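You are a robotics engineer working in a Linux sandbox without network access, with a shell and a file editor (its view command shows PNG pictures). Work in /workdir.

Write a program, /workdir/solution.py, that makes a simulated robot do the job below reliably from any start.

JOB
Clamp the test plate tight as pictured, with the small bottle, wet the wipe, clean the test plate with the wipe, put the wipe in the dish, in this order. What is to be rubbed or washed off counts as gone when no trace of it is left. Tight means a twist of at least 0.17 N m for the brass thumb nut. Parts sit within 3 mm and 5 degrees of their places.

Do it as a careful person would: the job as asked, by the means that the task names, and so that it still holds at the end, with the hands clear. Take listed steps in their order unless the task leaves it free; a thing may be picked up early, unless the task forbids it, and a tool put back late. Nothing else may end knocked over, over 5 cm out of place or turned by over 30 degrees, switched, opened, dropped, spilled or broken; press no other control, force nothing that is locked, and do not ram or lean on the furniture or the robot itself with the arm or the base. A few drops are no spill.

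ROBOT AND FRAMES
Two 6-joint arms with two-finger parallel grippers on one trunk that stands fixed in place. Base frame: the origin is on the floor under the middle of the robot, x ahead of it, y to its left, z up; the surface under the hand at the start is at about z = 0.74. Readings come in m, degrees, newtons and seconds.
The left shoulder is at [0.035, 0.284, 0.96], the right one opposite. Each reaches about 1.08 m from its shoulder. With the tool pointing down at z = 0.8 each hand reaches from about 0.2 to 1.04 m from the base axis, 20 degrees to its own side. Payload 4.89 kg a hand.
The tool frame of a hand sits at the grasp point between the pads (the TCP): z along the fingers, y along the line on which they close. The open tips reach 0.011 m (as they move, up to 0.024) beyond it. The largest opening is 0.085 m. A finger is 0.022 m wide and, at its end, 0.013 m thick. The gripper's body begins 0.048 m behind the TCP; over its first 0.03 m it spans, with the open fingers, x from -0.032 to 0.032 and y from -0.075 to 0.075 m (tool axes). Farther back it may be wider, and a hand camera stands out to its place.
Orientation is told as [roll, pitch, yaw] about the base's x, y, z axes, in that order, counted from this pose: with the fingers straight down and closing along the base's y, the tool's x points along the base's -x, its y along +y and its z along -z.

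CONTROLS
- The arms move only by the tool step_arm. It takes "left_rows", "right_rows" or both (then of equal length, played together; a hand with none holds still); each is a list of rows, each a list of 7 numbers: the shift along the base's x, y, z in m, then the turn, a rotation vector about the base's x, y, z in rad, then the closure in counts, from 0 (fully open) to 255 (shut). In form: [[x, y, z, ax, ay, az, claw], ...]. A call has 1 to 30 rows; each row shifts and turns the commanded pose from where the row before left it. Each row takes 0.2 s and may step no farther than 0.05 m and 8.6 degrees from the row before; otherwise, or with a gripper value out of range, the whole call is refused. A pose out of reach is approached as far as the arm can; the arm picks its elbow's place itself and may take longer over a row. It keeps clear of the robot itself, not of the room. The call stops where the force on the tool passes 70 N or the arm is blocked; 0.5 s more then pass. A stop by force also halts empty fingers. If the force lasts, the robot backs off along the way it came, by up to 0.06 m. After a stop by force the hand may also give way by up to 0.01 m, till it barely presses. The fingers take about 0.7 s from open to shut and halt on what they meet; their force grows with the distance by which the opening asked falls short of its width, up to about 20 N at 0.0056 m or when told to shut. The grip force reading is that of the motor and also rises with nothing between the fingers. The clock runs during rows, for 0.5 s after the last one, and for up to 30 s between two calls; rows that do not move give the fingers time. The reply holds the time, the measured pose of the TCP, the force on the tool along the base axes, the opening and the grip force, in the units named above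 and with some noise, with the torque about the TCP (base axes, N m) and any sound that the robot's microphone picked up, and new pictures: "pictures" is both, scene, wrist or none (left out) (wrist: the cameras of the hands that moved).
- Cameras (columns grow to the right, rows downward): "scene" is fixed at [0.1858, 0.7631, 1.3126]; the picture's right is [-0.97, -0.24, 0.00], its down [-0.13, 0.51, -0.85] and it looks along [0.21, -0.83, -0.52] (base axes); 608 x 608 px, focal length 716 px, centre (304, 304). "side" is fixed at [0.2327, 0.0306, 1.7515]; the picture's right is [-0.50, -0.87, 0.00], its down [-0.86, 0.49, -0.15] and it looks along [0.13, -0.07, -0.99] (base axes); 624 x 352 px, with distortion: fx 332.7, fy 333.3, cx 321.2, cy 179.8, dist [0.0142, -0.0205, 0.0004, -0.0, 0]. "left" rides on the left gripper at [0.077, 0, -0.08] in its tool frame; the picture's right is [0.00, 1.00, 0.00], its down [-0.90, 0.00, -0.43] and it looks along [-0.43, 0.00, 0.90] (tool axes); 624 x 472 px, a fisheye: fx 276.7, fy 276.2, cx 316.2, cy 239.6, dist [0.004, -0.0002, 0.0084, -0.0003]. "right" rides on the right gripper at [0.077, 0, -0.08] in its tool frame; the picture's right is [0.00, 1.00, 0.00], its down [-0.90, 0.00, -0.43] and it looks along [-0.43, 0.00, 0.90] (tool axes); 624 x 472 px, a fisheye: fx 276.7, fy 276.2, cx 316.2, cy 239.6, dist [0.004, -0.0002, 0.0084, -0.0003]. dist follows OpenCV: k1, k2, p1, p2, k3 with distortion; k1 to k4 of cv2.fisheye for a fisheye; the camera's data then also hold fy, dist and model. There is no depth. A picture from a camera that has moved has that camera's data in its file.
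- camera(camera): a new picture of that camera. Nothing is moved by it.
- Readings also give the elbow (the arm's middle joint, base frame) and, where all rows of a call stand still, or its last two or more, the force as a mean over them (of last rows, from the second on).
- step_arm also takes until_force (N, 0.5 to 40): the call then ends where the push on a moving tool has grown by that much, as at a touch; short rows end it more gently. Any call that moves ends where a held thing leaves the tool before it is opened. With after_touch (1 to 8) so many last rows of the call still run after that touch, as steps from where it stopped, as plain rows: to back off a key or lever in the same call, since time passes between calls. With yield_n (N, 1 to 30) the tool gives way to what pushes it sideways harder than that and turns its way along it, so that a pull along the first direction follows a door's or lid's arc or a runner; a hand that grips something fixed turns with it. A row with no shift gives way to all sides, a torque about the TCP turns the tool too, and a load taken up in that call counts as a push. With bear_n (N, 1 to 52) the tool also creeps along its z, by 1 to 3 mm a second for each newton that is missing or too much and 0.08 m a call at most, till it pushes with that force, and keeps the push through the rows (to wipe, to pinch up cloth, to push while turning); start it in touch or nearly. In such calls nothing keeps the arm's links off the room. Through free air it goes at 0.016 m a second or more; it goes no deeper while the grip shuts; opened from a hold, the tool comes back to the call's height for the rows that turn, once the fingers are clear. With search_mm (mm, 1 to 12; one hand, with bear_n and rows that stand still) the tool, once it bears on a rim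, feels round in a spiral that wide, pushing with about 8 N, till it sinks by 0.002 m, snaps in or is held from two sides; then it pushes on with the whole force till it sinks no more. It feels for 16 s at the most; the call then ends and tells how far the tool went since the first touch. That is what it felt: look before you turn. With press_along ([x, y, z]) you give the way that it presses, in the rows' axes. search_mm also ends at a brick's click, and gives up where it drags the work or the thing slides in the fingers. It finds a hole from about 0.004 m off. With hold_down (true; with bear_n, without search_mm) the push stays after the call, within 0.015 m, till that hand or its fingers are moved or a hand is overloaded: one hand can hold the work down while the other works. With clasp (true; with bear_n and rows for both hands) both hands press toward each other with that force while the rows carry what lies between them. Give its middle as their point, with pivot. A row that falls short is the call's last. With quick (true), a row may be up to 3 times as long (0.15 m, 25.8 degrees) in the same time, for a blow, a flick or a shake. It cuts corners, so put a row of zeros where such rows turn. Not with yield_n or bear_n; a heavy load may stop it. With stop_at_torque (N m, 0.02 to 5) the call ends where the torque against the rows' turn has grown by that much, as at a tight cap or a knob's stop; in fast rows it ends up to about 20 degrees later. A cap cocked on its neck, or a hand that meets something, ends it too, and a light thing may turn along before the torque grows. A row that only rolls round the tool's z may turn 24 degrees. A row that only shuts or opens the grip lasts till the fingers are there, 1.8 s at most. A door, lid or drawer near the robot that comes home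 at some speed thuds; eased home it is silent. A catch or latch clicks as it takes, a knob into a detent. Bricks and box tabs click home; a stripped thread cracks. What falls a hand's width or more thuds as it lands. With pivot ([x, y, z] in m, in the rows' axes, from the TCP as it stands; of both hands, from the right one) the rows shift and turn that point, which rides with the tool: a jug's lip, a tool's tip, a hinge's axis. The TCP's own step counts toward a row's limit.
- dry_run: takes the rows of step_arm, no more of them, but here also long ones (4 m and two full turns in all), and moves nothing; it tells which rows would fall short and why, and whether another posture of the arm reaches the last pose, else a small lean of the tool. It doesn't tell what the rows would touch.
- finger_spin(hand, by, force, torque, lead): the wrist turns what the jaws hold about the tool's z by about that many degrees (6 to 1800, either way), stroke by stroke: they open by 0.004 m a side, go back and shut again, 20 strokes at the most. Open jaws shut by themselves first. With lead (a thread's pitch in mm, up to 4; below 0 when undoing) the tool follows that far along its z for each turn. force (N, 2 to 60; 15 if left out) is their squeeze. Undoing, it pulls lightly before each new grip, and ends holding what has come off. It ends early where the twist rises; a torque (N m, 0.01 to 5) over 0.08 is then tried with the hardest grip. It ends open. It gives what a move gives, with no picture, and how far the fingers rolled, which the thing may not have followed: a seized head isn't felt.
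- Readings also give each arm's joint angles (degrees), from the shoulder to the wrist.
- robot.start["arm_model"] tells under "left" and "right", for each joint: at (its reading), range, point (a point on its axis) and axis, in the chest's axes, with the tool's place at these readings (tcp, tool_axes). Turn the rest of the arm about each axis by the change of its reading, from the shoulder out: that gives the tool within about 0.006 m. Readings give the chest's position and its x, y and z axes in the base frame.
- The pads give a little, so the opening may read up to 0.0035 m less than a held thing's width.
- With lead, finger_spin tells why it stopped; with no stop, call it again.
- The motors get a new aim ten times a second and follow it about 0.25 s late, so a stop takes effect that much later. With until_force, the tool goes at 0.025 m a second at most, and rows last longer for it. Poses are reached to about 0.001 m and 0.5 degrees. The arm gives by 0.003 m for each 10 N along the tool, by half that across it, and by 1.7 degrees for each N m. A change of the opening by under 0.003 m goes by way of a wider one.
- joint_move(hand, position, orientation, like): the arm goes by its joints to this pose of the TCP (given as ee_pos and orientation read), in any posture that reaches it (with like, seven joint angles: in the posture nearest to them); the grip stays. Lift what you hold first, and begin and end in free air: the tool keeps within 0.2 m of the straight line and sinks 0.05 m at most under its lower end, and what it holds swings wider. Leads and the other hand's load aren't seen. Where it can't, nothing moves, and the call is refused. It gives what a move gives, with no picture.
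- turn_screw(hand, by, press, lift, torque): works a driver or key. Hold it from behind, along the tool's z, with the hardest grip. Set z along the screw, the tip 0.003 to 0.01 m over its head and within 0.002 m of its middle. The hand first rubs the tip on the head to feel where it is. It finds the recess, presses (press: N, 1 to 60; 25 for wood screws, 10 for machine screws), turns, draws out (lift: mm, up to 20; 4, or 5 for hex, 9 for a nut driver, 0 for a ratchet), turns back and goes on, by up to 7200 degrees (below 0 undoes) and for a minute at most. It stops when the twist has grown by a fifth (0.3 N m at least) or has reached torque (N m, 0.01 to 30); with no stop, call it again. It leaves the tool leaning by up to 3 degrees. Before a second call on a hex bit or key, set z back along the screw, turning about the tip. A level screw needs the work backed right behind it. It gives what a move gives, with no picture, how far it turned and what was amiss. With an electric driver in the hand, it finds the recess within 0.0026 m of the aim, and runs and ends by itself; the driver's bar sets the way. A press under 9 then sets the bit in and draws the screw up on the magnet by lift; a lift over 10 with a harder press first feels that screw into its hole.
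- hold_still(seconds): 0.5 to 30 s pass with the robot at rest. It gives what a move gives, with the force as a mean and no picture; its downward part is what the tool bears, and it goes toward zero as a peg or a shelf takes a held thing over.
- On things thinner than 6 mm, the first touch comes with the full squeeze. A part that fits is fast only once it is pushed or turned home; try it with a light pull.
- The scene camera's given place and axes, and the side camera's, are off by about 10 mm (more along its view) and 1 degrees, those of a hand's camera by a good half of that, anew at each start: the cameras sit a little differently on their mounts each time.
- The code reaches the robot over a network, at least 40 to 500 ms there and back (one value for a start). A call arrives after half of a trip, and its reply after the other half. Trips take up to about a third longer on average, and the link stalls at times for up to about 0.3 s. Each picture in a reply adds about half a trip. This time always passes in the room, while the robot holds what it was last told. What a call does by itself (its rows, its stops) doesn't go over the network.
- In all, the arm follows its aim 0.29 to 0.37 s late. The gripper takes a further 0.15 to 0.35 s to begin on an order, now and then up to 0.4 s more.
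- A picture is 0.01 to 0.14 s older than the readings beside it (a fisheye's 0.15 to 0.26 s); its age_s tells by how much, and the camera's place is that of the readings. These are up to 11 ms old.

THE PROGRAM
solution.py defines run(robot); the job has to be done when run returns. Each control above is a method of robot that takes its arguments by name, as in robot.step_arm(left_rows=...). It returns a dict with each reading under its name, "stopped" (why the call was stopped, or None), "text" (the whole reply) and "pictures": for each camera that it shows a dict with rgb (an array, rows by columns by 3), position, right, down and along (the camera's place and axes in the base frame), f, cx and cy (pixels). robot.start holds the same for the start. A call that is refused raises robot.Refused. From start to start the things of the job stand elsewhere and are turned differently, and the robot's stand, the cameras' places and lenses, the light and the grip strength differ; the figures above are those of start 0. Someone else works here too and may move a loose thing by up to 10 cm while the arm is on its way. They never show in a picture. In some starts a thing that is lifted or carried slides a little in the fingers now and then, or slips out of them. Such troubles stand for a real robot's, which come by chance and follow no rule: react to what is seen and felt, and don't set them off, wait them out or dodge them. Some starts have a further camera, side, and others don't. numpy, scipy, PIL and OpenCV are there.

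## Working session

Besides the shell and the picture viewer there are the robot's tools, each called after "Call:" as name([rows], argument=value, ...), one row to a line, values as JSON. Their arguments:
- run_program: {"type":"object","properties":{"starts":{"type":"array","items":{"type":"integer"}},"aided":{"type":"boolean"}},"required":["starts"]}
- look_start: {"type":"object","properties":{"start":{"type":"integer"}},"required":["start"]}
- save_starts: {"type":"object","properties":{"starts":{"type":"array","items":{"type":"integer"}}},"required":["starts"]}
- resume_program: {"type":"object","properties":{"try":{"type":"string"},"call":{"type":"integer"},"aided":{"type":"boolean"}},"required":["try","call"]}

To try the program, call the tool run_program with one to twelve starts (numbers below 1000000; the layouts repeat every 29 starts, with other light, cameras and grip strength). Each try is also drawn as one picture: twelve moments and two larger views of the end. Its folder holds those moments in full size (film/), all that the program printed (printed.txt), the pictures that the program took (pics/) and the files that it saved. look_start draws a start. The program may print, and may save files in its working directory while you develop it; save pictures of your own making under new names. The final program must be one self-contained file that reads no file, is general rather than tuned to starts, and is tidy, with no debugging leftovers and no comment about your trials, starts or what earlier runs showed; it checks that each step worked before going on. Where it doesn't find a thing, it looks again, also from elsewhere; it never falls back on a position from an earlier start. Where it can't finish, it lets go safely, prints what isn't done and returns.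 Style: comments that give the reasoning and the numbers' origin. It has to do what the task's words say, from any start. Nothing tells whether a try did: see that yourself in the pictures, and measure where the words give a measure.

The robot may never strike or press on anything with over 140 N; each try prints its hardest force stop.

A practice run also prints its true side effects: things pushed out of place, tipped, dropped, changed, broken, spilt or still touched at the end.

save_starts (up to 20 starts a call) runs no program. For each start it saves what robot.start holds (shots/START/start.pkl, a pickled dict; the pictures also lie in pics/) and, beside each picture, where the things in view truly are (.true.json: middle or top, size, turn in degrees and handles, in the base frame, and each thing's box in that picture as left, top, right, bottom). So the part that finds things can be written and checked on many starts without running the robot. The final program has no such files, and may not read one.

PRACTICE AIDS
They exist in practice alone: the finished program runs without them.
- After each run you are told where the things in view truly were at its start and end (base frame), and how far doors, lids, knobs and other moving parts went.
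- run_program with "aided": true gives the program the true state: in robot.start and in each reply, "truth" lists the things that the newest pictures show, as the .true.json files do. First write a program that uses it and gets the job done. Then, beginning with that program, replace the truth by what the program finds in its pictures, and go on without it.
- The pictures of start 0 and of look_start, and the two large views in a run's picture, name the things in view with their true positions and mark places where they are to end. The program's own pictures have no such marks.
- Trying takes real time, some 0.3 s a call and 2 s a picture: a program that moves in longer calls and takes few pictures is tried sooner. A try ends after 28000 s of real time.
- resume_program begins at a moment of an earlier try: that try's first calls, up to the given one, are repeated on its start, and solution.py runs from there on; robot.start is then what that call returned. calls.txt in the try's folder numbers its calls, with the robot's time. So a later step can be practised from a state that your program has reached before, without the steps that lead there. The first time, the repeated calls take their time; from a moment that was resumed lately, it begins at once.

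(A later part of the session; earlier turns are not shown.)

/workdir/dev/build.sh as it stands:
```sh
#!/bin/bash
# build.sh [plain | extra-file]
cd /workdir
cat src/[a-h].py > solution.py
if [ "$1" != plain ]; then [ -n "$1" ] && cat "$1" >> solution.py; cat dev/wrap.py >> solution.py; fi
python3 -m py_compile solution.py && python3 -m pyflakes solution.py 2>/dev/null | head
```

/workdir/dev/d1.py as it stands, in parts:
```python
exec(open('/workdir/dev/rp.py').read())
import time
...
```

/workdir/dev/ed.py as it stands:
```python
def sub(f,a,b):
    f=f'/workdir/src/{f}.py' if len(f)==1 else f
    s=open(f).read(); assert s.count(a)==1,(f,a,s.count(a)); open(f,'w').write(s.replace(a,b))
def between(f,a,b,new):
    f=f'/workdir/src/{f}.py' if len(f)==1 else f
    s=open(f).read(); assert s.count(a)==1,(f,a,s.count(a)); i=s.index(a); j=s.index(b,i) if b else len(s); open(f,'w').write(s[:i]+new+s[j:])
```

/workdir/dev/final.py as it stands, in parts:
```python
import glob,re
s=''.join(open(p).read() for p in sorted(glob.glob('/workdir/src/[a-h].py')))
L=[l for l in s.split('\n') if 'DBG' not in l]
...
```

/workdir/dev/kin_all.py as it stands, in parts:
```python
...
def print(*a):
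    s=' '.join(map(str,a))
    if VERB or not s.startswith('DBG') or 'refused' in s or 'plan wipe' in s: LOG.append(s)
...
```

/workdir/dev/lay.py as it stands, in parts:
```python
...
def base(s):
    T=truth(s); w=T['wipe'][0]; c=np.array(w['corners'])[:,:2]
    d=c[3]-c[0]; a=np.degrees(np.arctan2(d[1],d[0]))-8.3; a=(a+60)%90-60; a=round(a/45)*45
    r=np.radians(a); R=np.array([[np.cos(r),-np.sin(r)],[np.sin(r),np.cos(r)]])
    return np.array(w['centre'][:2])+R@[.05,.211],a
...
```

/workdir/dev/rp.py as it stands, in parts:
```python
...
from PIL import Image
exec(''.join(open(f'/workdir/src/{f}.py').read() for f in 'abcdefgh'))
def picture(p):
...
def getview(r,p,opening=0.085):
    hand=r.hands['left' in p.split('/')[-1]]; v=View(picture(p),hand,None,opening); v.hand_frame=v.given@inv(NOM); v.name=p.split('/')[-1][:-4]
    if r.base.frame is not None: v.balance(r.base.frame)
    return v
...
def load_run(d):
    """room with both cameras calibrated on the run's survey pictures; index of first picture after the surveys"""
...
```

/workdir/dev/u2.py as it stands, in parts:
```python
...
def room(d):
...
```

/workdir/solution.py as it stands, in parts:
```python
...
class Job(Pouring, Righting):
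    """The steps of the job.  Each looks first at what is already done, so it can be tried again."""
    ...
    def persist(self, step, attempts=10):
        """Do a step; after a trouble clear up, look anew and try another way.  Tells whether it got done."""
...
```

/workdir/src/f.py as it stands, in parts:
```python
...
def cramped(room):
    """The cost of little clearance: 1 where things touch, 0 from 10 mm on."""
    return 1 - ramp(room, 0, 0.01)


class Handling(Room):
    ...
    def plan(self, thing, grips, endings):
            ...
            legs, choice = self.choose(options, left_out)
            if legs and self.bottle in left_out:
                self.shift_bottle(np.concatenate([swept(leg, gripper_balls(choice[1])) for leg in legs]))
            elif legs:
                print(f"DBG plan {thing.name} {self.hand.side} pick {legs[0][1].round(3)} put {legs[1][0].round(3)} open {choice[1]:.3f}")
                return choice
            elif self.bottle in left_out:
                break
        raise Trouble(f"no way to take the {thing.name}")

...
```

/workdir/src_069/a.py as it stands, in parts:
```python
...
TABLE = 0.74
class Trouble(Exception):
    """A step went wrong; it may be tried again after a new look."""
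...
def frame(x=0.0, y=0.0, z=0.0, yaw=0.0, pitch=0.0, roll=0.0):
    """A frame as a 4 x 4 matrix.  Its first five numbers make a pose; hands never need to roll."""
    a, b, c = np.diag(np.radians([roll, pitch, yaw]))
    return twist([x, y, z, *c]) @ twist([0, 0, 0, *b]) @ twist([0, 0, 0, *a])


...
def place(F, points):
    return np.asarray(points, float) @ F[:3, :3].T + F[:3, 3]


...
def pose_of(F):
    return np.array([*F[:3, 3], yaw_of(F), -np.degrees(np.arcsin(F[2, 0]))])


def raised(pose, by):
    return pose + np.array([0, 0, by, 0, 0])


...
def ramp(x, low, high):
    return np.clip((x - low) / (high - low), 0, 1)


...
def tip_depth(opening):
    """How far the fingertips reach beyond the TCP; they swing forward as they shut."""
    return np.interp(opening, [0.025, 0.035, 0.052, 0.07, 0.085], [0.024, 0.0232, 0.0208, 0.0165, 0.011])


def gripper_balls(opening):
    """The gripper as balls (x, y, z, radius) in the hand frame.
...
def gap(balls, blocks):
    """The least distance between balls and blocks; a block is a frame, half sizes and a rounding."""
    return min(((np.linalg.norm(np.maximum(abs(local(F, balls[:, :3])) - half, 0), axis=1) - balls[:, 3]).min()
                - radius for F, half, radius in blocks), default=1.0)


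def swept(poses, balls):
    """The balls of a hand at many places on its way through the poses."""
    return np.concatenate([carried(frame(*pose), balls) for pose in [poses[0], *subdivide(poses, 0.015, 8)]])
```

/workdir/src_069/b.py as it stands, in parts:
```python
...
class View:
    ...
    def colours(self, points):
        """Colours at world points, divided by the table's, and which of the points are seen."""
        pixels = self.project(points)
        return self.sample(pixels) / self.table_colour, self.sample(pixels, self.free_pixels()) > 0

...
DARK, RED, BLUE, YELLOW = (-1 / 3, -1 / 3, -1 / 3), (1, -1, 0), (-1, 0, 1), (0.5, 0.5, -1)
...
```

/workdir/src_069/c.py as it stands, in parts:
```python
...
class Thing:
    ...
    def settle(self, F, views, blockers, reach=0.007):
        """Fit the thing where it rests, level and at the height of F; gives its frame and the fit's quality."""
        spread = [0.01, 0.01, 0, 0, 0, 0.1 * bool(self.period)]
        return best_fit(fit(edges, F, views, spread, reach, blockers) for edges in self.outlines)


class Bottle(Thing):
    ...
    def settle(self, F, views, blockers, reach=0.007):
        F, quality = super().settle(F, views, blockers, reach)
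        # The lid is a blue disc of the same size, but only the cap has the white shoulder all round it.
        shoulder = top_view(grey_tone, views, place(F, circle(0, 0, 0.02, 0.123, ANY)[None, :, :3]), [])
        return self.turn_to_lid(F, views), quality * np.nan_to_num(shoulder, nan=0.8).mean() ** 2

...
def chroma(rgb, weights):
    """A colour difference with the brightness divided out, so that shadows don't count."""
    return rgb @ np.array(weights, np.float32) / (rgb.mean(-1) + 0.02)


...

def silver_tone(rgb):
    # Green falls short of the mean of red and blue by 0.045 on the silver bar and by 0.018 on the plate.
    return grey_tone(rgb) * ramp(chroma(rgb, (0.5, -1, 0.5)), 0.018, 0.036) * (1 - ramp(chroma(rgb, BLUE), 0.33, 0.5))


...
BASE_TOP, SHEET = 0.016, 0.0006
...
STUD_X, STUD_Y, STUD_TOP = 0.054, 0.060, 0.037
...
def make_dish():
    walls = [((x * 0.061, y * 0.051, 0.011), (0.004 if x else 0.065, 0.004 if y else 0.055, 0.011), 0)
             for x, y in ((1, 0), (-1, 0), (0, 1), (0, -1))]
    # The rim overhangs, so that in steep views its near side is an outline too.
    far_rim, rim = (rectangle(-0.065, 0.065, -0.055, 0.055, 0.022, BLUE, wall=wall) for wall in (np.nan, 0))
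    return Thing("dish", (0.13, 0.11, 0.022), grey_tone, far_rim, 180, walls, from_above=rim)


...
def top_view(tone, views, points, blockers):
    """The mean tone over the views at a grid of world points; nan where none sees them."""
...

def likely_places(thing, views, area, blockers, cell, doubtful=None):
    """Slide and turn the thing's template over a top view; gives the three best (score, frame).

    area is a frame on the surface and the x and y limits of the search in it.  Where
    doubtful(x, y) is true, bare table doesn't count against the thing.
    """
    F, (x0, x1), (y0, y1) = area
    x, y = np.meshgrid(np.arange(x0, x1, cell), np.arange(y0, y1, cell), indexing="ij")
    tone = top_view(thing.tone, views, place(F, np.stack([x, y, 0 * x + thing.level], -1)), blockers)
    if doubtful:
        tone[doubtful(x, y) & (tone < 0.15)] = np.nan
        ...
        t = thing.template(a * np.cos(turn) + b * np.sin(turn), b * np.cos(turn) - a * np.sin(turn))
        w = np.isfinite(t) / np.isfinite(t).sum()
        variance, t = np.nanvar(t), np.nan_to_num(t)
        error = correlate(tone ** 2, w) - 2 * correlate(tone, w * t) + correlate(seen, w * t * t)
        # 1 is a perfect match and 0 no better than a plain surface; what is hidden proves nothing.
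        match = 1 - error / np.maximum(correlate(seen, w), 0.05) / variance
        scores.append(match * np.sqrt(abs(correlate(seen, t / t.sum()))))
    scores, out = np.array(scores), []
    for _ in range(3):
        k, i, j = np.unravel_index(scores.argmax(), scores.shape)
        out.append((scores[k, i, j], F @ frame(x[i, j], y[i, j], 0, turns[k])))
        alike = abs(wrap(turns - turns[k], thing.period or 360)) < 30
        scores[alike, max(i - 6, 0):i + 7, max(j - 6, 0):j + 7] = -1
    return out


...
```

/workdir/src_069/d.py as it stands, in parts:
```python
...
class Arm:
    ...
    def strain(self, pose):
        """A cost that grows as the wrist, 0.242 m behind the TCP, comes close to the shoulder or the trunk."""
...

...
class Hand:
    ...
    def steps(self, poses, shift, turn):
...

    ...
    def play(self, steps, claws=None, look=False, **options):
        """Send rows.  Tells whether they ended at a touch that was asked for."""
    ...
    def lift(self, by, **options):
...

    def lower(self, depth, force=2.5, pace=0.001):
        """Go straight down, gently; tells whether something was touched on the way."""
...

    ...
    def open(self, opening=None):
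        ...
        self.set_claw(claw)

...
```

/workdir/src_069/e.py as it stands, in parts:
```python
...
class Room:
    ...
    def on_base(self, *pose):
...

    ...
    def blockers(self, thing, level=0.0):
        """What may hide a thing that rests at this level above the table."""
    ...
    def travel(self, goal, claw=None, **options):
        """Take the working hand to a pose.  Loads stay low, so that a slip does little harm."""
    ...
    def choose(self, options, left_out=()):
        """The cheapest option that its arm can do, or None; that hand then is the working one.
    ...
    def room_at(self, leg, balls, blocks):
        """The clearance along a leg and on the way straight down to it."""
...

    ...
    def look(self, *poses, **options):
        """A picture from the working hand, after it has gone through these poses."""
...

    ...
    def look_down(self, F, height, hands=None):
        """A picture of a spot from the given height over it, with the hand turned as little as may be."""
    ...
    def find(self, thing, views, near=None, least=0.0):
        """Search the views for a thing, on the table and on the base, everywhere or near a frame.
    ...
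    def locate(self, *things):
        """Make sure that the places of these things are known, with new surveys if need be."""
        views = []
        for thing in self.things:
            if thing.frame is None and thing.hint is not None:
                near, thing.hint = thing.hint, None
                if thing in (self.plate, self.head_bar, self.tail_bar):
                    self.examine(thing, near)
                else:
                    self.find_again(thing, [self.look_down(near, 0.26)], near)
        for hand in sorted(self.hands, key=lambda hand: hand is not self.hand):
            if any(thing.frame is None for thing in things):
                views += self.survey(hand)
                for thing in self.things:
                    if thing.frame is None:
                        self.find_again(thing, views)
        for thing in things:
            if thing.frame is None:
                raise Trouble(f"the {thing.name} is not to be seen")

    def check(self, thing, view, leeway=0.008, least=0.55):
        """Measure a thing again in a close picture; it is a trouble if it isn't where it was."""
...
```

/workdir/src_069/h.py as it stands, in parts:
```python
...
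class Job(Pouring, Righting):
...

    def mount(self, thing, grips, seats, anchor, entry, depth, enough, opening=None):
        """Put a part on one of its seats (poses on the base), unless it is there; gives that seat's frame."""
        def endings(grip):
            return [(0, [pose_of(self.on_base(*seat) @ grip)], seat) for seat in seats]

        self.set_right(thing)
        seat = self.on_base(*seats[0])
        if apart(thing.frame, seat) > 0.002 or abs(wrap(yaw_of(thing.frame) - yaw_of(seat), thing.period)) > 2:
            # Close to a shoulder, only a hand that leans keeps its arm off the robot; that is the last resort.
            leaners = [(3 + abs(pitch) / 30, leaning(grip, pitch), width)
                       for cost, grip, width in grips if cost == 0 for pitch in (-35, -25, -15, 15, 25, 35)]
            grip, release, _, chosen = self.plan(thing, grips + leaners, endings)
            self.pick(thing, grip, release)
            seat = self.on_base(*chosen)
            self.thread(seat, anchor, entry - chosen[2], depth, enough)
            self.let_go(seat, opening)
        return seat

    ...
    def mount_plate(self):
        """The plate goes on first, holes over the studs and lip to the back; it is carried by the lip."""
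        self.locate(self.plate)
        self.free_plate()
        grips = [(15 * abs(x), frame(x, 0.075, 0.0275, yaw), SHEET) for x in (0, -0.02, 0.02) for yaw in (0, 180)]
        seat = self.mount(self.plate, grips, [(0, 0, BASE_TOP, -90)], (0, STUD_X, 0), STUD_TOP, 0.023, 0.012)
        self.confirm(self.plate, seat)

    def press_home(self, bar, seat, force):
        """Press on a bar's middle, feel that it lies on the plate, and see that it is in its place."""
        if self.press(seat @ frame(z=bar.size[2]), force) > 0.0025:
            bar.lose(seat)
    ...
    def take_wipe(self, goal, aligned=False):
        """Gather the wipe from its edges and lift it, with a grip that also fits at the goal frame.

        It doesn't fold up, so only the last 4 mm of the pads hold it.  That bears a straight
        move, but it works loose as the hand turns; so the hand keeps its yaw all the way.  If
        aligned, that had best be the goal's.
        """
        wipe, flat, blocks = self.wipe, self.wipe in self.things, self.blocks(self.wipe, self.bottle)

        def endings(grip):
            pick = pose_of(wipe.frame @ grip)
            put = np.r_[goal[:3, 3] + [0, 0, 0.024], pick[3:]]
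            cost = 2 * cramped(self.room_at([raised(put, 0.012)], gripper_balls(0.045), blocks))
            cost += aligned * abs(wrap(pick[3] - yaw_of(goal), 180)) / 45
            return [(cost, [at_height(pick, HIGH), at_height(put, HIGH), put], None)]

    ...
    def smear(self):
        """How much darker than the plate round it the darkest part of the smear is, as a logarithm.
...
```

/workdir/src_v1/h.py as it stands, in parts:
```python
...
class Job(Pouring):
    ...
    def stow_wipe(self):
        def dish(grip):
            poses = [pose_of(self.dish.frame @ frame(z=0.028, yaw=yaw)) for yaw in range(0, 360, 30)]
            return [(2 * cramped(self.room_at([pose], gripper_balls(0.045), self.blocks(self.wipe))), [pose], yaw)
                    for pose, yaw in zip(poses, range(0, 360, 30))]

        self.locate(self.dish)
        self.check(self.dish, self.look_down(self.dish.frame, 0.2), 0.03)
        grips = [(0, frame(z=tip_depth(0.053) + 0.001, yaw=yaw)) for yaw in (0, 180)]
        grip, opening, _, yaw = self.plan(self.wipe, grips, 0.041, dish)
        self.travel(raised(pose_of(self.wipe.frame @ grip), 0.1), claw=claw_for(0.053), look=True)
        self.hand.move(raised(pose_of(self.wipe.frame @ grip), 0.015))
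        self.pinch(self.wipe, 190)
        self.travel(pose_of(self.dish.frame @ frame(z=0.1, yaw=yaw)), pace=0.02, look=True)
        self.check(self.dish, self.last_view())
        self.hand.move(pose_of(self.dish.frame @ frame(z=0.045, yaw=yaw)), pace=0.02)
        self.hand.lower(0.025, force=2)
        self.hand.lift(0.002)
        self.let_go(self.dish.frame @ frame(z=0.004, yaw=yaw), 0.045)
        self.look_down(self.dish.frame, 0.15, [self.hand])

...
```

View /workdir/pics/m.png

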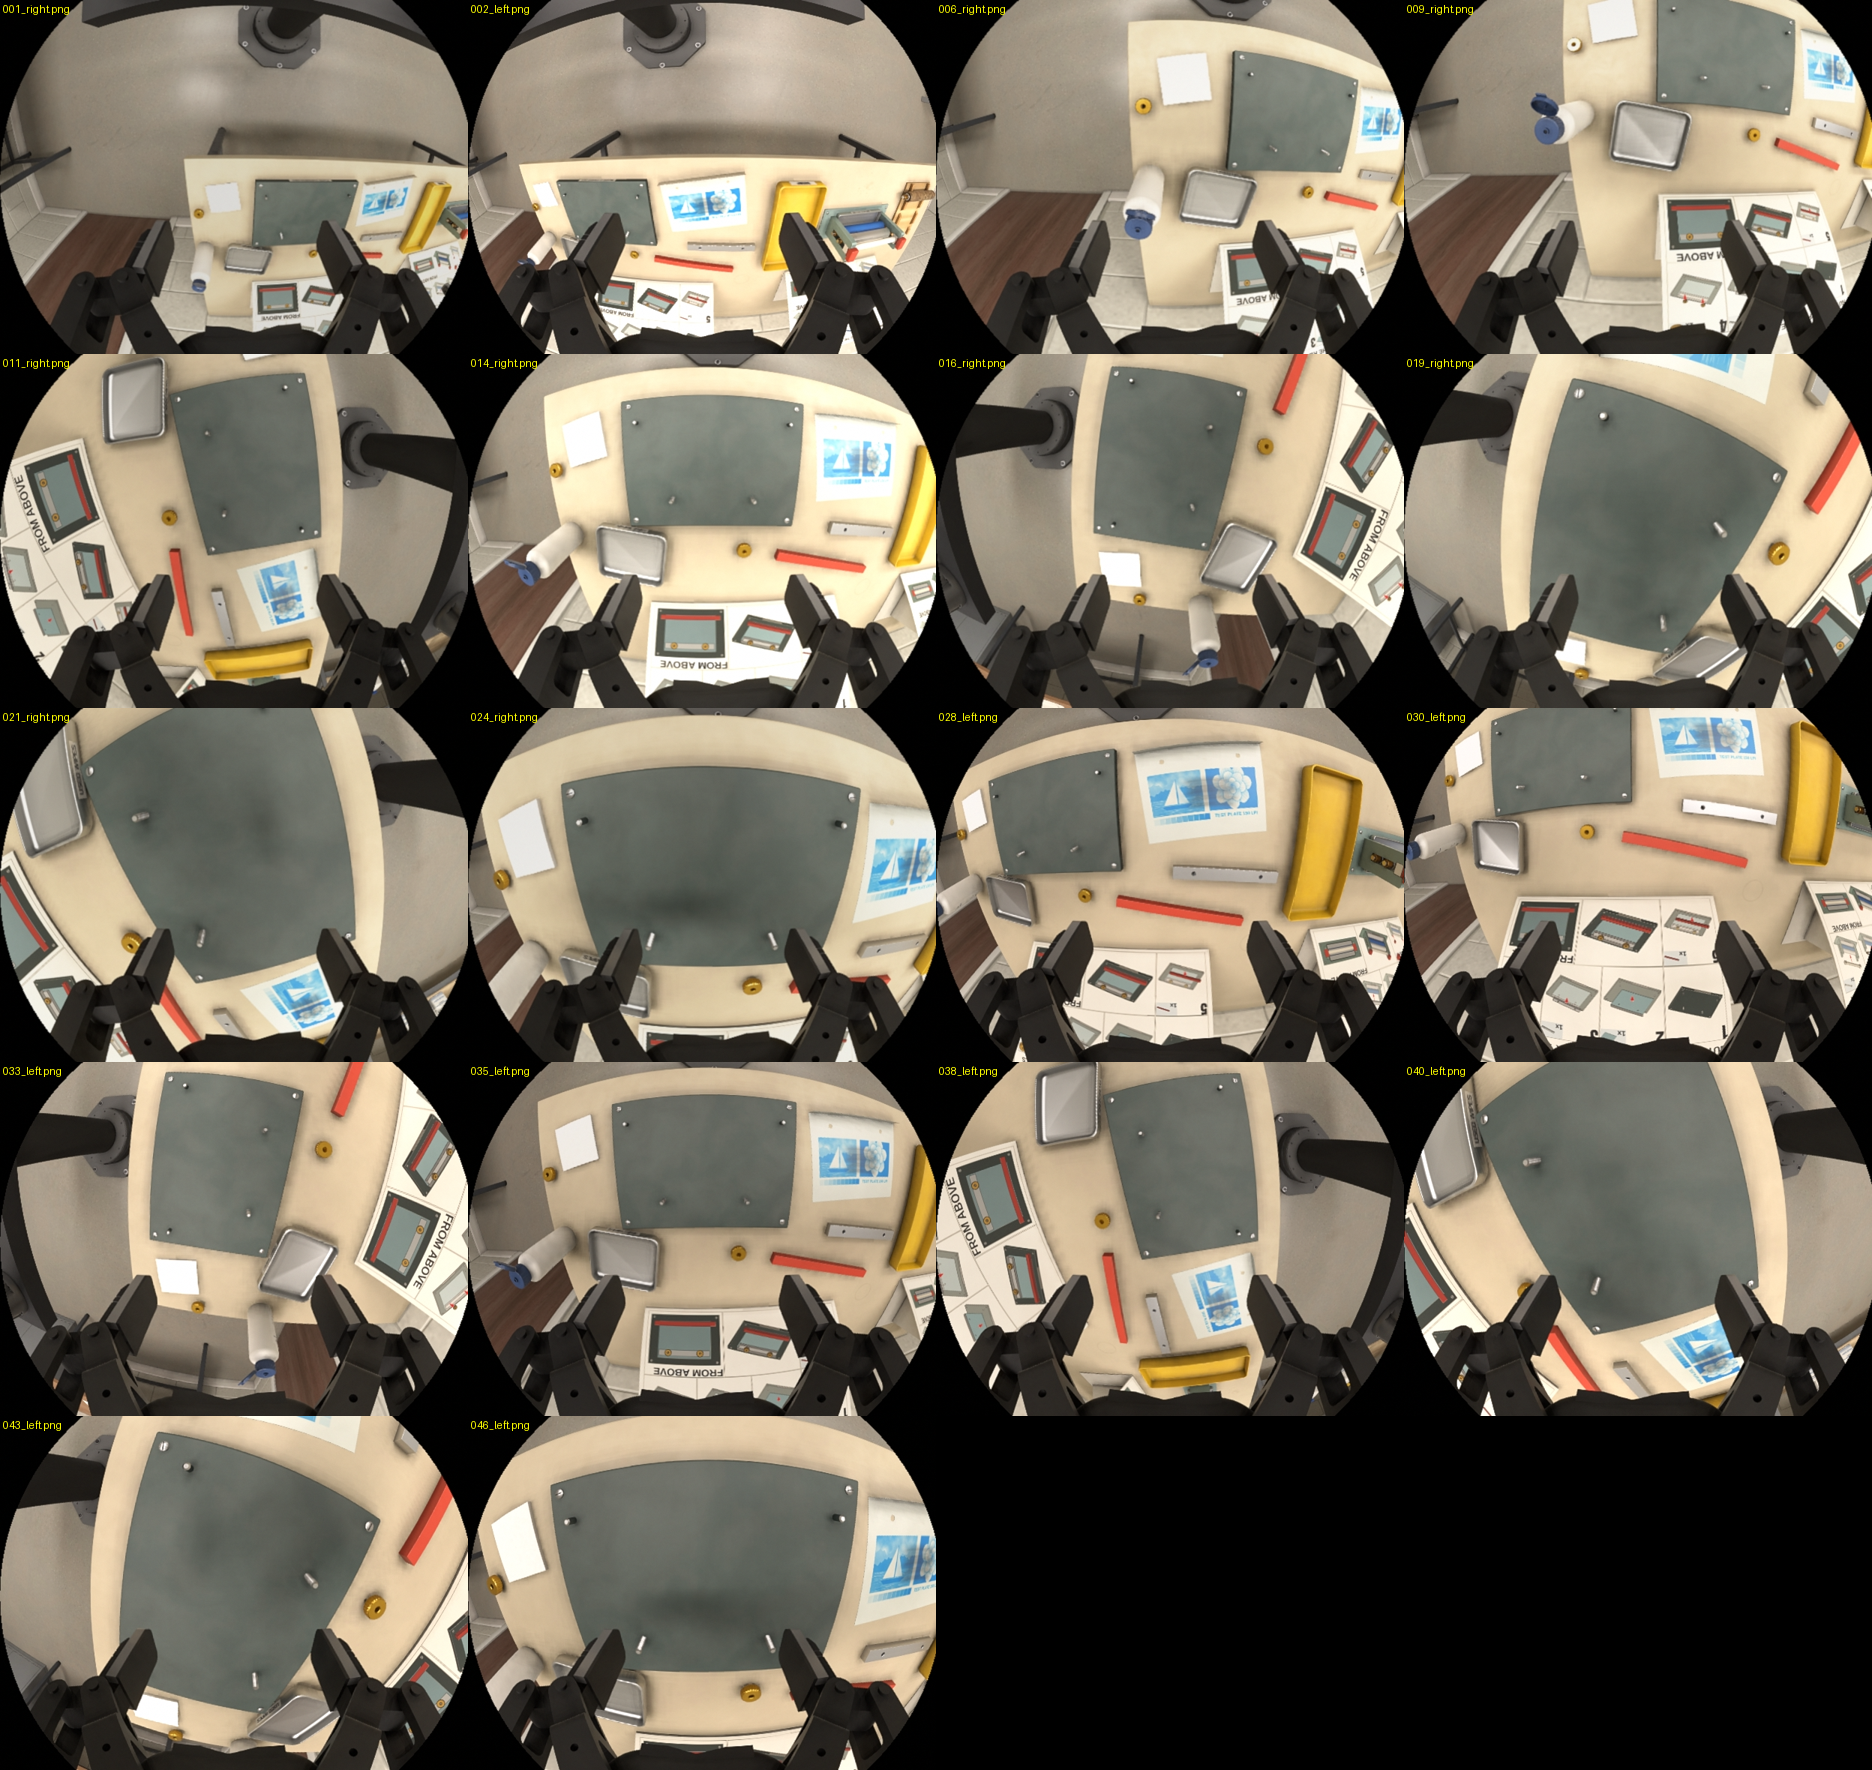

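```bash
cd /workdir && nproc && cp -r src src_070 && cat > dev/e20.py <<'E'
import sys; sys.path.insert(0,'/workdir/dev')
from ed import sub
import glob
def where(t): return [p[-4] for p in glob.glob('/workdir/src/[a-h].py') if t in open(p).read()][0]
def ed(a,b): sub(where(a),a,b)
ed('''def likely_places(thing, views, area, blockers, cell, doubtful=None):
    """Slide and turn the thing's template over a top view; gives the three best (score, frame).
''','''def likely_places(thing, views, area, blockers, cell, doubtful=None, count=3):
    """Slide and turn the thing's template over a top view; gives so many of the best (score, frame).
''')
ed('''    for _ in range(3):
        k, i, j = np.unravel''','''    for _ in range(count):
        k, i, j = np.unravel''')
E
python3 dev/e20.py && cat > dev/d2.py <<'E'
exec(open('/workdir/dev/rp.py').read().replace("exec(''.join(open(f'/workdir/src/{f}.py').read() for f in 'abcdefgh'))","exec('\\n'.join(l for l in ''.join(open(f'/workdir/src/{f}.py').read() for f in 'abcdefgh').split('\\n') if 'DBG' not in l))"))
d=sys.argv[1]
r,P,n=load_run(d)
views=[getview(r,p) for p in P[:n]]
for t in r.things[:3]: r.find(t,views)
dish=r.dish
area=(r.on_base(0,0,0),(-0.18,0.38),(-0.42,0.5))
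out=[]
for score,F in likely_places(dish,views,area,r.blockers(dish,0),0.003,None,10):
    G,q=dish.settle(F,views,r.blockers(dish,0),0.0075); out.append(f'{score:.2f}/{q:.2f}'+('*' if q>.6 else ' '))
print(d[-3:],' '.join(out))
E
export OMP_NUM_THREADS=1 OPENBLAS_NUM_THREADS=1; time (ls -d runs/070_start549 runs/070_start54[5678] runs/070_start55* | timeout 200 xargs -P $(nproc) -n1 python3 dev/d2.py); grep -n "def search" -A12 src/*.py; grep -n "class Trouble" -A4 src/*.py; grep -n "def swept" -A10 src/*.py; grep -n "def gap" -A14 src/*.py
```

```text
2
545 0.90/0.94* 0.34/0.00  0.33/0.01  0.33/0.06  0.33/0.01  0.32/0.17  0.32/0.27  0.30/0.01  0.30/0.00  0.30/0.01 
546 0.91/0.81* 0.47/0.11  0.41/0.10  0.32/0.04  0.31/0.24  0.31/0.18  0.30/0.22  0.29/0.10  0.29/0.25  0.28/0.23 
548 0.92/0.80* 0.48/0.12  0.40/0.21  0.35/0.07  0.34/0.08  0.33/0.06  0.32/0.00  0.32/0.07  0.32/0.25  0.31/0.07 
549 0.52/0.22  0.44/0.21  0.43/0.17  0.35/0.23  0.33/0.14  0.33/0.14  0.33/0.24  0.32/0.11  0.32/0.15  0.30/0.32 
550 0.84/0.87* 0.31/0.26  0.30/0.23  0.30/0.23  0.28/0.53  0.27/0.19  0.27/0.26  0.27/0.22  0.23/0.14  0.23/0.12 
551 0.92/0.93* 0.54/0.11  0.50/0.13  0.39/0.18  0.33/0.00  0.32/0.20  0.31/0.18  0.31/0.06  0.29/0.01  0.29/0.07 
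552 0.91/0.95* 0.43/0.19  0.39/0.00  0.36/0.13  0.33/0.05  0.33/0.00  0.33/0.02  0.31/0.22  0.31/0.17  0.31/0.00 
src/c.py:277:def search(thing, views, area, blockers, cell=0.003, doubtful=None):
src/c.py-278-    """How well the thing's look and edges match the views at best (0: nowhere), and its frame there."""
src/c.py-279-    best = 0.0, None
src/c.py-280-    for score, F in likely_places(thing, views, area, blockers, cell, doubtful):
src/c.py-281-        if score > 0.35:
src/c.py-282-            F, quality = thing.settle(F, views, blockers, 2.5 * cell)
src/c.py-283-            # Where a part of the thing may be out of sight, fewer of its edges are asked for.
src/c.py-284-            if quality > (0.2 if doubtful else 0.3) and score * quality > best[0]:
src/c.py-285-                best = score * quality, F
src/c.py-286-    return best
src/a.py:22:class Trouble(Exception):
src/a.py-23-    """A step went wrong; it may be tried again after a new look."""
src/a.py-24-
src/a.py-25-
src/a.py-26-# ---------------------------------------------------------------- frames
src/a.py:142:def swept(poses, balls):
src/a.py-143-    """The balls of a hand at many places on its way through the poses."""
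src/a.py-144-    return np.concatenate([carried(frame(*pose), balls) for pose in [poses[0], *subdivide(poses, 0.015, 8)]])
src/a.py:136:def gap(balls, blocks):
src/a.py-137-    """The least distance between balls and blocks; a block is a frame, half sizes and a rounding."""
src/a.py-138-    return min(((np.linalg.norm(np.maximum(abs(local(F, balls[:, :3])) - half, 0), axis=1) - balls[:, 3]).min()
src/a.py-139-                - radius for F, half, radius in blocks), default=1.0)
src/a.py-140-
src/a.py-141-
src/a.py-142-def swept(poses, balls):
src/a.py-143-    """The balls of a hand at many places on its way through the poses."""
src/a.py-144-    return np.concatenate([carried(frame(*pose), balls) for pose in [poses[0], *subdivide(poses, 0.015, 8)]])
Traceback (most recent call last):
  File "/workdir/dev/d2.py", line 3, in <module>
    r,P,n=load_run(d)
          ~~~~~~~~^^^
  File "<string>", line 40, in load_run
  File "<string>", line 1091, in calibrate
ValueError: need at least one array to concatenate

real	3m20.014s
user	2m51.738s
sys	0m4.227s
```

```bash
cd /workdir && cat > dev/d3.py <<'E'
exec(open('/workdir/dev/rp.py').read())
rows=[]
for d in ('/workdir/runs/070_start549','/workdir/runs/070_start552'):
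    r,P,n=load_run(d)
    views=[getview(r,p) for p in P[:n]]
    print([ (h.side,np.round(h.tint,3)) for h in r.hands])
    x,y=np.meshgrid(np.arange(-0.18,0.38,0.002),np.arange(-0.42,0.3,0.002),indexing='ij')
    pts=place(r.base.frame,np.stack([x,y,0*x+0.015],-1)); ims=[]
    for vs in (views,[v for v in views if v.hand.side=='right'],[v for v in views if v.hand.side=='left']):
        t=top_view(grey_tone,vs,pts,[]); ims.append(np.nan_to_num(t,nan=.5))
    rows.append(np.concatenate(ims,1))
    F=frame(0.812,-0.196,TABLE,80) if '549' in d else frame(0.655,-0.15,TABLE,90)
    u,v=np.mgrid[-.05:.051:.005,-.04:.041:.005]
    for w in views:
        rgb,seen=w.colours(place(F,np.stack([u,v,0*u+.01],-1)))
        if seen.mean()>.5: print(w.name,np.round(np.median(rgb[seen],0),2),np.round(np.percentile(chroma(rgb[seen],BLUE),(10,50,90)),3))
Image.fromarray((np.concatenate(rows,0)*255).astype(np.uint8)).resize((1620,840)).save('/workdir/pics/m.png')
E
time python3 dev/d3.py; grep -n "^def chroma" -A6 src/*.py; grep -n "^def top_view" -A18 src/*.py | tail -8
```

```text
[('right', array([1.092, 1.028, 0.878], dtype=float32)), ('left', array([1.1  , 1.024, 0.861], dtype=float32))]
001_right [0.77 0.78 0.84] [0.08  0.086 0.103]
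006_right [0.79 0.81 0.88] [0.092 0.103 0.116]
009_right [0.81 0.83 0.91] [0.111 0.124 0.134]
011_right [0.87 0.89 0.98] [0.099 0.117 0.13 ]
014_right [0.82 0.84 0.92] [0.092 0.106 0.118]
016_right [0.89 0.91 1.  ] [0.09  0.114 0.128]
019_right [0.67 0.68 0.73] [0.065 0.087 0.107]
021_right [0.74 0.76 0.81] [0.085 0.094 0.107]
028_left [0.67 0.67 0.74] [0.063 0.101 0.125]
030_left [0.86 0.89 1.  ] [0.115 0.151 0.171]
033_left [0.88 0.9  1.01] [0.106 0.132 0.146]
035_left [0.81 0.82 0.91] [0.106 0.12  0.136]
038_left [0.85 0.87 0.97] [0.115 0.131 0.146]
040_left [0.77 0.78 0.86] [0.096 0.108 0.122]
043_left [0.75 0.75 0.82] [0.073 0.091 0.118]
[('right', array([1.053, 1.016, 0.93 ], dtype=float32)), ('left', array([1.052, 1.012, 0.934], dtype=float32))]
001_right [0.77 0.83 0.93] [0.172 0.181 0.189]
002_left [0.72 0.77 0.88] [0.182 0.194 0.206]
006_right [0.73 0.79 0.88] [0.172 0.191 0.742]
009_right [0.77 0.83 0.94] [0.178 0.193 0.206]
011_right [0.82 0.88 0.99] [0.178 0.187 0.197]
014_right [0.79 0.85 0.95] [0.174 0.183 0.193]
016_right [0.86 0.92 1.04] [0.177 0.187 0.197]
021_right [0.76 0.82 0.91] [0.171 0.177 0.192]
028_left [0.7  0.75 0.86] [0.174 0.193 0.206]
030_left [0.83 0.89 1.03] [0.188 0.21  0.222]
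033_left [0.84 0.91 1.03] [0.188 0.197 0.209]
035_left [0.8  0.86 0.98] [0.185 0.194 0.204]
038_left [0.81 0.88 0.99] [0.186 0.193 0.207]
040_left [0.7  0.76 0.85] [0.182 0.19  0.204]
src/c.py:83:def chroma(rgb, weights):
src/c.py-84-    """A colour difference with the brightness divided out, so that shadows don't count."""
src/c.py-85-    return rgb @ np.array(weights, np.float32) / (rgb.mean(-1) + 0.02)
src/c.py-86-
src/c.py-87-
src/c.py-88-# The limits lie between the table (0) and the things: bare metal and white cloth read about
src/c.py-89-# 0.25 on BLUE, the print and the cap 0.5 to 1, the red bar 1.2 on RED, brass 1 on YELLOW.
src/c.py-224-    return np.where(weights > 0, total / (weights + 1e-12), np.nan)
src/c.py-225-
src/c.py-226-
src/c.py-227-def likely_places(thing, views, area, blockers, cell, doubtful=None, count=3):
src/c.py-228-    """Slide and turn the thing's template over a top view; gives so many of the best (score, frame).
src/c.py-229-
src/c.py-230-    area is a frame on the surface and the x and y limits of the search in it.  Where
src/c.py-231-    doubtful(x, y) is true, bare table doesn't count against the thing.
real	0m3.644s
user	0m3.553s
sys	0m0.422s
```

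View /workdir/pics/m.png

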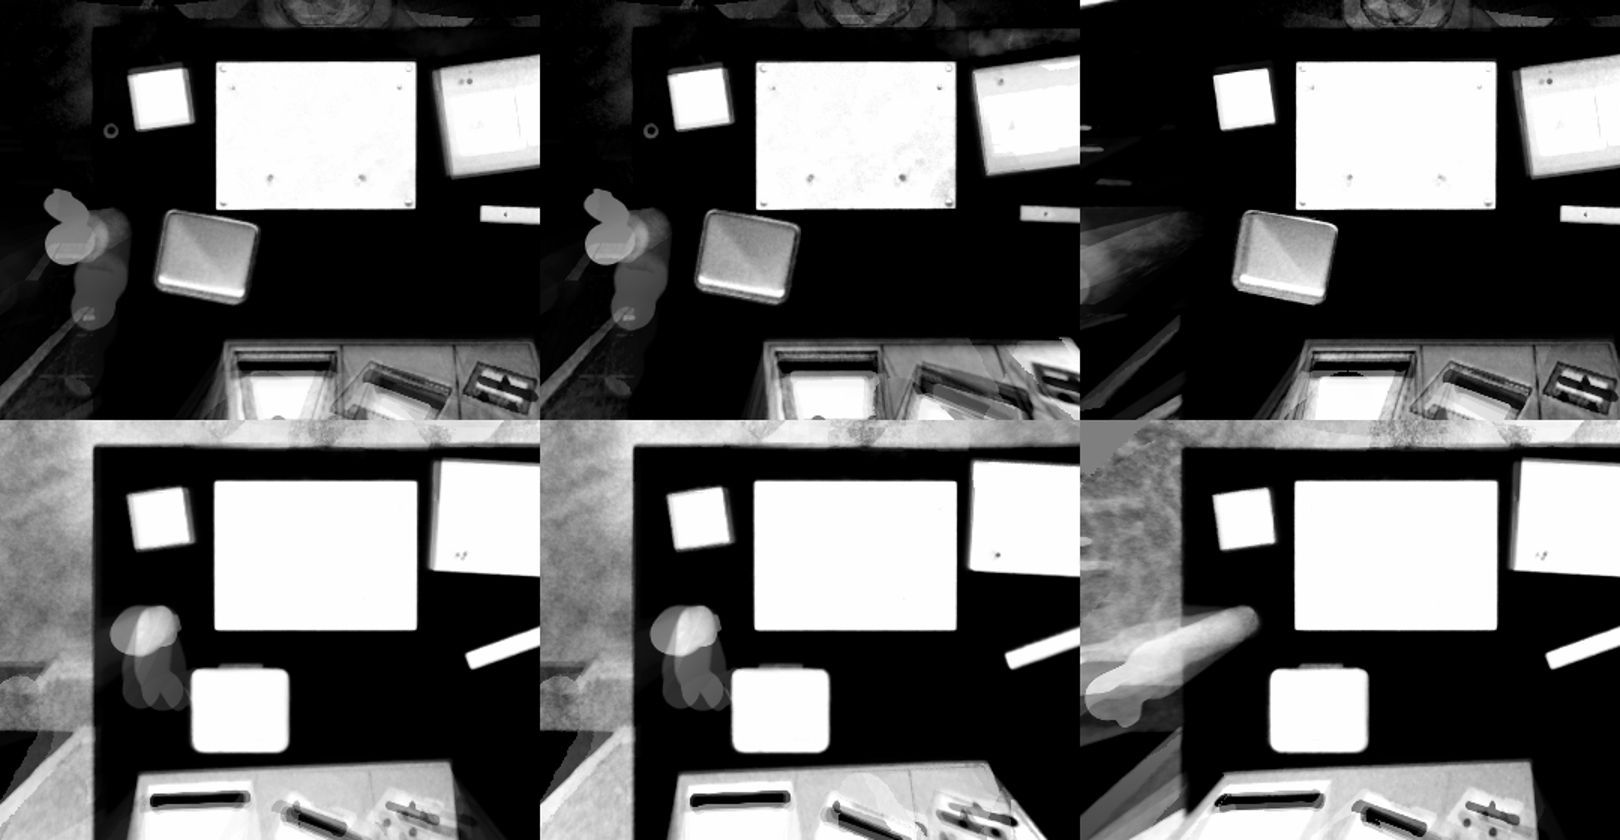

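```bash
cd /workdir && rm -r src && cp -r src_070 src && cat > dev/e20.py <<'E'
import sys; sys.path.insert(0,'/workdir/dev')
from ed import sub
import glob
def where(t): return [p[-4] for p in glob.glob('/workdir/src/[a-h].py') if t in open(p).read()][0]
def ed(a,b): sub(where(a),a,b)
ed('''def silver_tone(rgb):
''','''def mirror_tone(rgb):
    # Polished steel takes on the colour of the room; in a warm one it reads as little as 0.09.
    return ramp(chroma(rgb, BLUE), 0.025, 0.08)


def silver_tone(rgb):
''')
ed('''(0.13, 0.11, 0.022), grey_tone,''','''(0.13, 0.11, 0.022), mirror_tone,''')
ed('''    """A step went wrong; it may be tried again after a new look."""
''','''    """A step went wrong; it may be tried again after a new look."""


class NoGrip(Trouble):
    """A thing can't be taken as it lies."""
''')
ed('''raise Trouble(f"no way to take the {thing.name}")''','''raise NoGrip(f"no way to take the {thing.name}")''')
ed('''        for thing in self.things:
            self.find(thing, views)
''','''        for thing in self.things:
            self.find(thing, views)
        # All of them are obstacles from the start.  What stays hidden is searched for again when it is needed.
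        with contextlib.suppress(Trouble):
            self.locate(*self.things)
''')
ed('''        wipe, flat, blocks = self.wipe, self.wipe in self.things,''','''        self.locate(self.dish)
        wipe, flat, blocks = self.wipe, self.wipe in self.things,''')
ed('''    def mount(self, thing, grips,''','''    def draw_plate(self):
        """Draw the plate, under the shut fingertips, to where its lip is in easier reach and has more room."""
        plate, around, options = self.plate, self.blocks(self.plate), []
        here, lip = pose_of(plate.frame), pose_of(plate.frame @ frame(0, 0.075, 0.0275))
        # Never toward the table's front edge.
        for turn, length in itertools.product(range(-90, 91, 15), (0.015, 0.025, 0.035, 0.05)):
            shift = np.r_[length * self.on_base(0, 0, 0, turn)[:3, 0], 0, 0]
            if gap(swept([here + shift / 4, here + shift], plate.balls), around) > 0.002:
                # An arm works best about half its reach from its shoulder.
                reach = min(np.hypot(*((lip + shift)[:2] - hand.arm.points[0, :2])) for hand in self.hands)
                cost = 60 * abs(reach - 0.54) + 2 * cramped(self.room_at([lip + shift], gripper_balls(0.012), around))
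                for x, yaw in itertools.product((0, -0.05, 0.05), range(0, 360, 90)):
                    # The fingertips stand on the margin across from the lip, clear of the smear.
                    start = pose_of(plate.frame @ frame(x, -0.05, tip_depth(0), yaw))
                    if self.room_at([start, start + shift], gripper_balls(0), around) > 0.004:
                        options += [(cost + 10 * abs(x) + hand.arm.strain(start), hand, [[start, start + shift]], shift)
                                    for hand in self.hands]
        legs, shift = self.choose(options)
        if legs is None:
            raise Trouble("no way to take the plate or to draw it into reach")
        hand = self.hand
        print("DBG draw plate", hand.side, np.round(legs[0][0], 3), np.round(shift, 3))
        self.travel(raised(legs[0][0], 0.012), claw=255)
        hand.lower(0.02, force=2, pace=0.002)
        hand.play([np.zeros(6)] * 3 + hand.steps([hand.pose + shift], 0.002, 5), bear_n=10)
        hand.lift(0.04, pace=0.01)
        plate.frame = frame(*here + shift)
        self.check(plate, self.look_down(plate.frame, 0.17, [hand]), 0.06)

    def mount(self, thing, grips,''')
ed('''        seat = self.mount(self.plate, grips, [(0, 0, BASE_TOP, -90)], (0, STUD_X, 0), STUD_TOP, 0.023, 0.012)
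''','''        try:
            seat = self.mount(self.plate, grips, [(0, 0, BASE_TOP, -90)], (0, STUD_X, 0), STUD_TOP, 0.023, 0.012)
        except NoGrip:
            self.draw_plate()
            raise
''')
E
python3 dev/e20.py && cat dev/wrap.py; cat dev/x_slip3.py | head -40; sed -i 's/,0.003,None,10)/,0.003)/' dev/d2.py; export OMP_NUM_THREADS=1 OPENBLAS_NUM_THREADS=1; time (for s in 549 545 550 551 552; do echo runs/070_start$s; done | timeout 60 xargs -P 2 -n1 python3 dev/d2.py); grep -n "def pose_of" -A8 src/a.py; grep -n "^def frame" -A10 src/a.py; grep -n "^def subdivide" -A12 src/a.py
```

```text
# ======== practice wrapper (not part of the final program)
_run = run
def run(robot):
    import pickle, builtins, time, traceback, sys
    np.set_printoptions(suppress=True)
    class Spy:
        Refused = robot.Refused
        def __init__(s): s.start = robot.start; s.n = 0; s.t = 0; s.pics = 0; s.truth = []
        def __getattr__(s, name):
            def call(**k):
                s.n += 1; o = getattr(robot, name)(**k); s.t = o.get('time', s.t)
                if o.get('pictures'): s.pics += len(o['pictures']); s.truth = o.get('truth', [])
                if o.get('heard'): print('DBG heard', o['heard'])
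                if o.get('stopped') and 'as much as' not in o['stopped'] and name == 'step_arm': print('DBG stopped', o['stopped'])
                return o
            return call
    spy = Spy(); globals()['SPY'] = spy; out = builtins.print; log = open('dbg.txt', 'w')
    def show(*a):
        out(f'[{spy.n} p{spy.pics} {spy.t:.0f}s]', *a, file=log, flush=True)
        if not str(a[0]).startswith('DBG'): out(f'[{spy.n} {spy.t:.0f}s]', *a)
    globals()['print'] = show
    fits = []; real_fit = fit
    def spy_fit(edges, F, views, spread, reach=0.006, blockers=()):
        r = real_fit(edges, F, views, spread, reach, blockers)
        if len(views) == 1:
            v = views[0]; d = {k: x for k, x in v.__dict__.items() if k not in ('hand', 'rgb')}
            fits.append(dict(by=sys._getframe(1).f_code.co_name, call=spy.n, pic=spy.pics, edges=edges, F=F, view=d, mount=v.hand.mount, bias=v.hand.bias, side=v.hand.side,
                             spread=spread, reach=reach, blockers=blockers, out=r, truth=spy.truth))
        return r
    globals()['fit'] = spy_fit
    def DBG_save(rgb, ground, seen, patches):
        m = np.zeros(rgb.shape[:2], np.uint8)
        for p in patches: m[p] = 1
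        im = np.clip(rgb * 150, 0, 255).astype(np.uint8); im[(m - cv2.erode(m, np.ones((3, 3), np.uint8))) > 0] = (255, 0, 255)
        cv2.imwrite(f'patch_{spy.n}.png', np.hstack([im, np.clip(abs(rgb - ground) * 1000, 0, 255).astype(np.uint8) * seen[..., None]])[..., ::-1])
    globals()['DBG_save'] = DBG_save
    def DBG_views(thing, near, views, job):
        V = [({k: (x.astype(np.uint8) if k == 'rgb' else x) for k, x in v.__dict__.items() if k != 'hand'}, v.hand.mount, v.hand.bias) for v in views]
        pickle.dump(dict(name=thing.name, near=near, views=V, frames=[t.frame for t in job.things], base=job.base.frame, truth=spy.truth), open(f'views_{spy.n}.pkl', 'wb'))
    globals()['DBG_views'] = DBG_views
    t0 = time.process_time()
    try: _run(spy)
    except Exception: out(traceback.format_exc())
    pickle.dump(fits, open('fits.pkl', 'wb'))
    print('DBG cpu', round(time.process_time() - t0))


def run(robot):
    job = Job(robot)
    rng = np.random.default_rng(int(robot.start['left_ee_pos'][0] * 1e4) + int(robot.start['pictures']['left']['rgb'].sum()) % 1000)
    dropped, move0, examine0, spin0, over0 = [], Hand.move, Job.examine, robot.finger_spin, Job.over_nut
    NAMES = {'plate': 'test plate', 'silver bar': 'head clamp bar', 'red bar': 'tail clamp bar', 'nut': 'brass thumb nut'}
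    import sys
    def move(hand, *poses, **k):
        thing = hand.load
        if thing and thing.name == 'nut' and thing not in dropped and sys._getframe(2).f_code.co_name == 'thread' and len(poses) > 2:
            dropped.append(thing)
            pace = k.get('pace', 0.045)
            steps = hand.steps(poses, pace, min(8, 250 * pace)); n = int(rng.integers(1, len(steps) + 1))
            claw = claw_for(hand.opening + 0.005)
            try:
                if thing.name == 'nut':
                    hand.play(steps[:n])
                    for pitch in rng.permutation([-35, 45, 55, 65]):
                        pose = hand.pose + [0, 0, 0.004, 0, pitch]
                        if gap(swept([hand.pose, pose], hand.balls()), job.blocks(thing) + job.tall_blocks()[:1]) > 0.003 and hand.arm.follow([hand.pose, pose], hand.joints, job.tall_blocks()) is not None and hand.reaches([pose]):
                            move0(hand, pose); break
                else:
                    hand.play(steps[:n + 2], ([255] * n + [claw] * 2)[:len(steps[:n + 2])])
            except Trouble: pass
            try: hand.set_claw(claw)
            except Trouble: pass
            if hand.load: thing.lose(hand.frame @ hand.hold); hand.load = None
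            raise Trouble(f'LET GO {thing.name} at row {n}/{len(steps)}')
        return move0(hand, *poses, **k)
    def examine(self, thing, near):
        examine0(self, thing, near)
        T = [t for t in SPY.truth if t['name'] == NAMES[thing.name]]
        if T:
            t = min(T, key=lambda t: np.hypot(*(np.array(t['centre'][:2]) - near[:2, 3])))
            err = None if thing.frame is None else ((place(thing.frame, [0, 0, thing.size[2] / 2]) - t['centre']) * 1e3).round()
            print('DBG truth', thing.name, thing.posture, 'tilt', t.get('tilt'), local(job.base.frame, t['centre']).round(3), 'err', err)
    def spin(**k):
        o = spin0(**{**k, 'by': 200}); o['stopped'] = o['stopped'] or 'torque asked'; return o
    def over(self, *a):
545 0.87/0.94* 0.53/0.06  0.50/0.17 
549 0.88/0.96* 0.41/0.21  0.31/0.21 
550 0.90/0.87* 0.62/0.01  0.56/0.01 
551 0.88/0.93* 0.53/0.17  0.50/0.06 
552 0.86/0.94* 0.56/0.20  0.45/0.00 
71:def pose_of(F):
72-    return np.array([*F[:3, 3], yaw_of(F), -np.degrees(np.arcsin(F[2, 0]))])
73-
74-
75-def raised(pose, by):
76-    return pose + np.array([0, 0, by, 0, 0])
77-
78-
79-def at_height(pose, z):
32:def frame(x=0.0, y=0.0, z=0.0, yaw=0.0, pitch=0.0, roll=0.0):
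33-    """A frame as a 4 x 4 matrix.  Its first five numbers make a pose; hands never need to roll."""
34-    a, b, c = np.diag(np.radians([roll, pitch, yaw]))
35-    return twist([x, y, z, *c]) @ twist([0, 0, 0, *b]) @ twist([0, 0, 0, *a])
36-
37-
38-def twist(v):
39-    """The frame of a shift v[:3] and a rotation vector v[3:] (rad)."""
40-    F = np.eye(4)
41-    F[:3, :3] = cv2.Rodrigues(np.array(v[3:], float))[0]
42-    F[:3, 3] = v[:3]
83:def subdivide(poses, shift, turn):
84-    """The poses that follow the first one in steps of at most shift (m) and turn (degrees)."""
85-    out = []
86-    for a, b in itertools.pairwise(poses):
87-        count = int(np.ceil(max(np.linalg.norm((b - a)[:3]) / shift, np.linalg.norm((b - a)[3:]) / turn) - 1e-6))
88-        out += [a + (b - a) * (k + 1) / count for k in range(count)]
89-    return out
90-
91-
92-def wrap(angle, period=360.0):
93-    return (angle + period / 2) % period - period / 2
94-
95-
real	0m53.415s
user	1m31.149s
sys	0m2.179s
```

```bash
cd /workdir && cat > dev/x_draw.py <<'E'


def run(robot):
    job = Job(robot)
    print(job.persist(job.get_acquainted, 2))
    print(job.persist(job.mount_plate, 3))
E
bash dev/build.sh dev/x_draw.py; ls -la solution.py
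```

```text
-rw-r--r-- 1 agent agent 122163 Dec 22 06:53 solution.py
```

Call:
resume_program(try="070_start547", call=58)

```text
start 547: the program ran to its end; ended at 391 s after 136 calls; force stops 0; side effects: none; picture: runs/071_start547/film.png
truly, at the start (base frame, m): test plate middle [0.358, 0.343, 0.749], turned 95.0 degrees; head clamp bar middle [0.481, 0.343, 0.746], turned -93.0 degrees; tail clamp bar middle [0.538, 0.349, 0.747], turned 92.0 degrees; brass thumb nut middle [0.636, 0.22, 0.747], turned -7.0 degrees; brass thumb nut middle [0.6, -0.009, 0.747], turned 21.0 degrees; small bottle middle [0.527, 0.004, 0.813], turned 113.0 degrees; wipe middle [0.352, -0.16, 0.743]; waste top [0.574, -0.148, 0.744], turned -3.0 degrees; small bottle flip lid middle [0.499, -0.008, 0.902], turned to 130.0 degrees (shut 0.0, open 140.0); small bottle cap middle [0.527, 0.004, 0.88], turned 113.0 degrees; keeper cap middle [0.452, 0.69, 0.874], turned -90.0 degrees; gum pipe middle [0.452, 0.795, 0.853], turned -90.0 degrees; dish middle [0.574, -0.148, 0.751], turned -3.0 degrees; scrap tray middle [0.452, 0.555, 0.757], turned -90.0 degrees; leaflet middle [0.788, 0.038, 0.873], turned -89.0 degrees; steel roller middle [0.452, 0.795, 0.819], turned -90.0 degrees
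truly, at the end (base frame, m): test plate middle [0.402, 0.05, 0.765], turned -90.0 degrees; head clamp bar middle [0.481, 0.343, 0.746], turned -93.0 degrees; tail clamp bar middle [0.538, 0.349, 0.747], turned 92.0 degrees; brass thumb nut middle [0.636, 0.22, 0.747], turned -7.0 degrees; brass thumb nut middle [0.6, -0.009, 0.747], turned 21.0 degrees; small bottle middle [0.527, 0.004, 0.813], turned 113.0 degrees; wipe middle [0.352, -0.16, 0.743]; waste top [0.574, -0.148, 0.744], turned -3.0 degrees; small bottle flip lid middle [0.499, -0.008, 0.902], turned to 130.0 degrees (shut 0.0, open 140.0); small bottle cap middle [0.527, 0.004, 0.88], turned 113.0 degrees; dish middle [0.574, -0.148, 0.751], turned -3.0 degrees; leaflet middle [0.788, 0.038, 0.873], turned -89.0 degrees
truly, parts that move: small bottle flip lid turns from 0 (shut) to 140 (open) degrees: 130 at the start, 130 to 130 on the way, 130 at the end
[32 218s] True
[45 258s] Trouble: the plate is not where it was
[107 325s] Trouble: no way to take the plate
[136 390s] True
```

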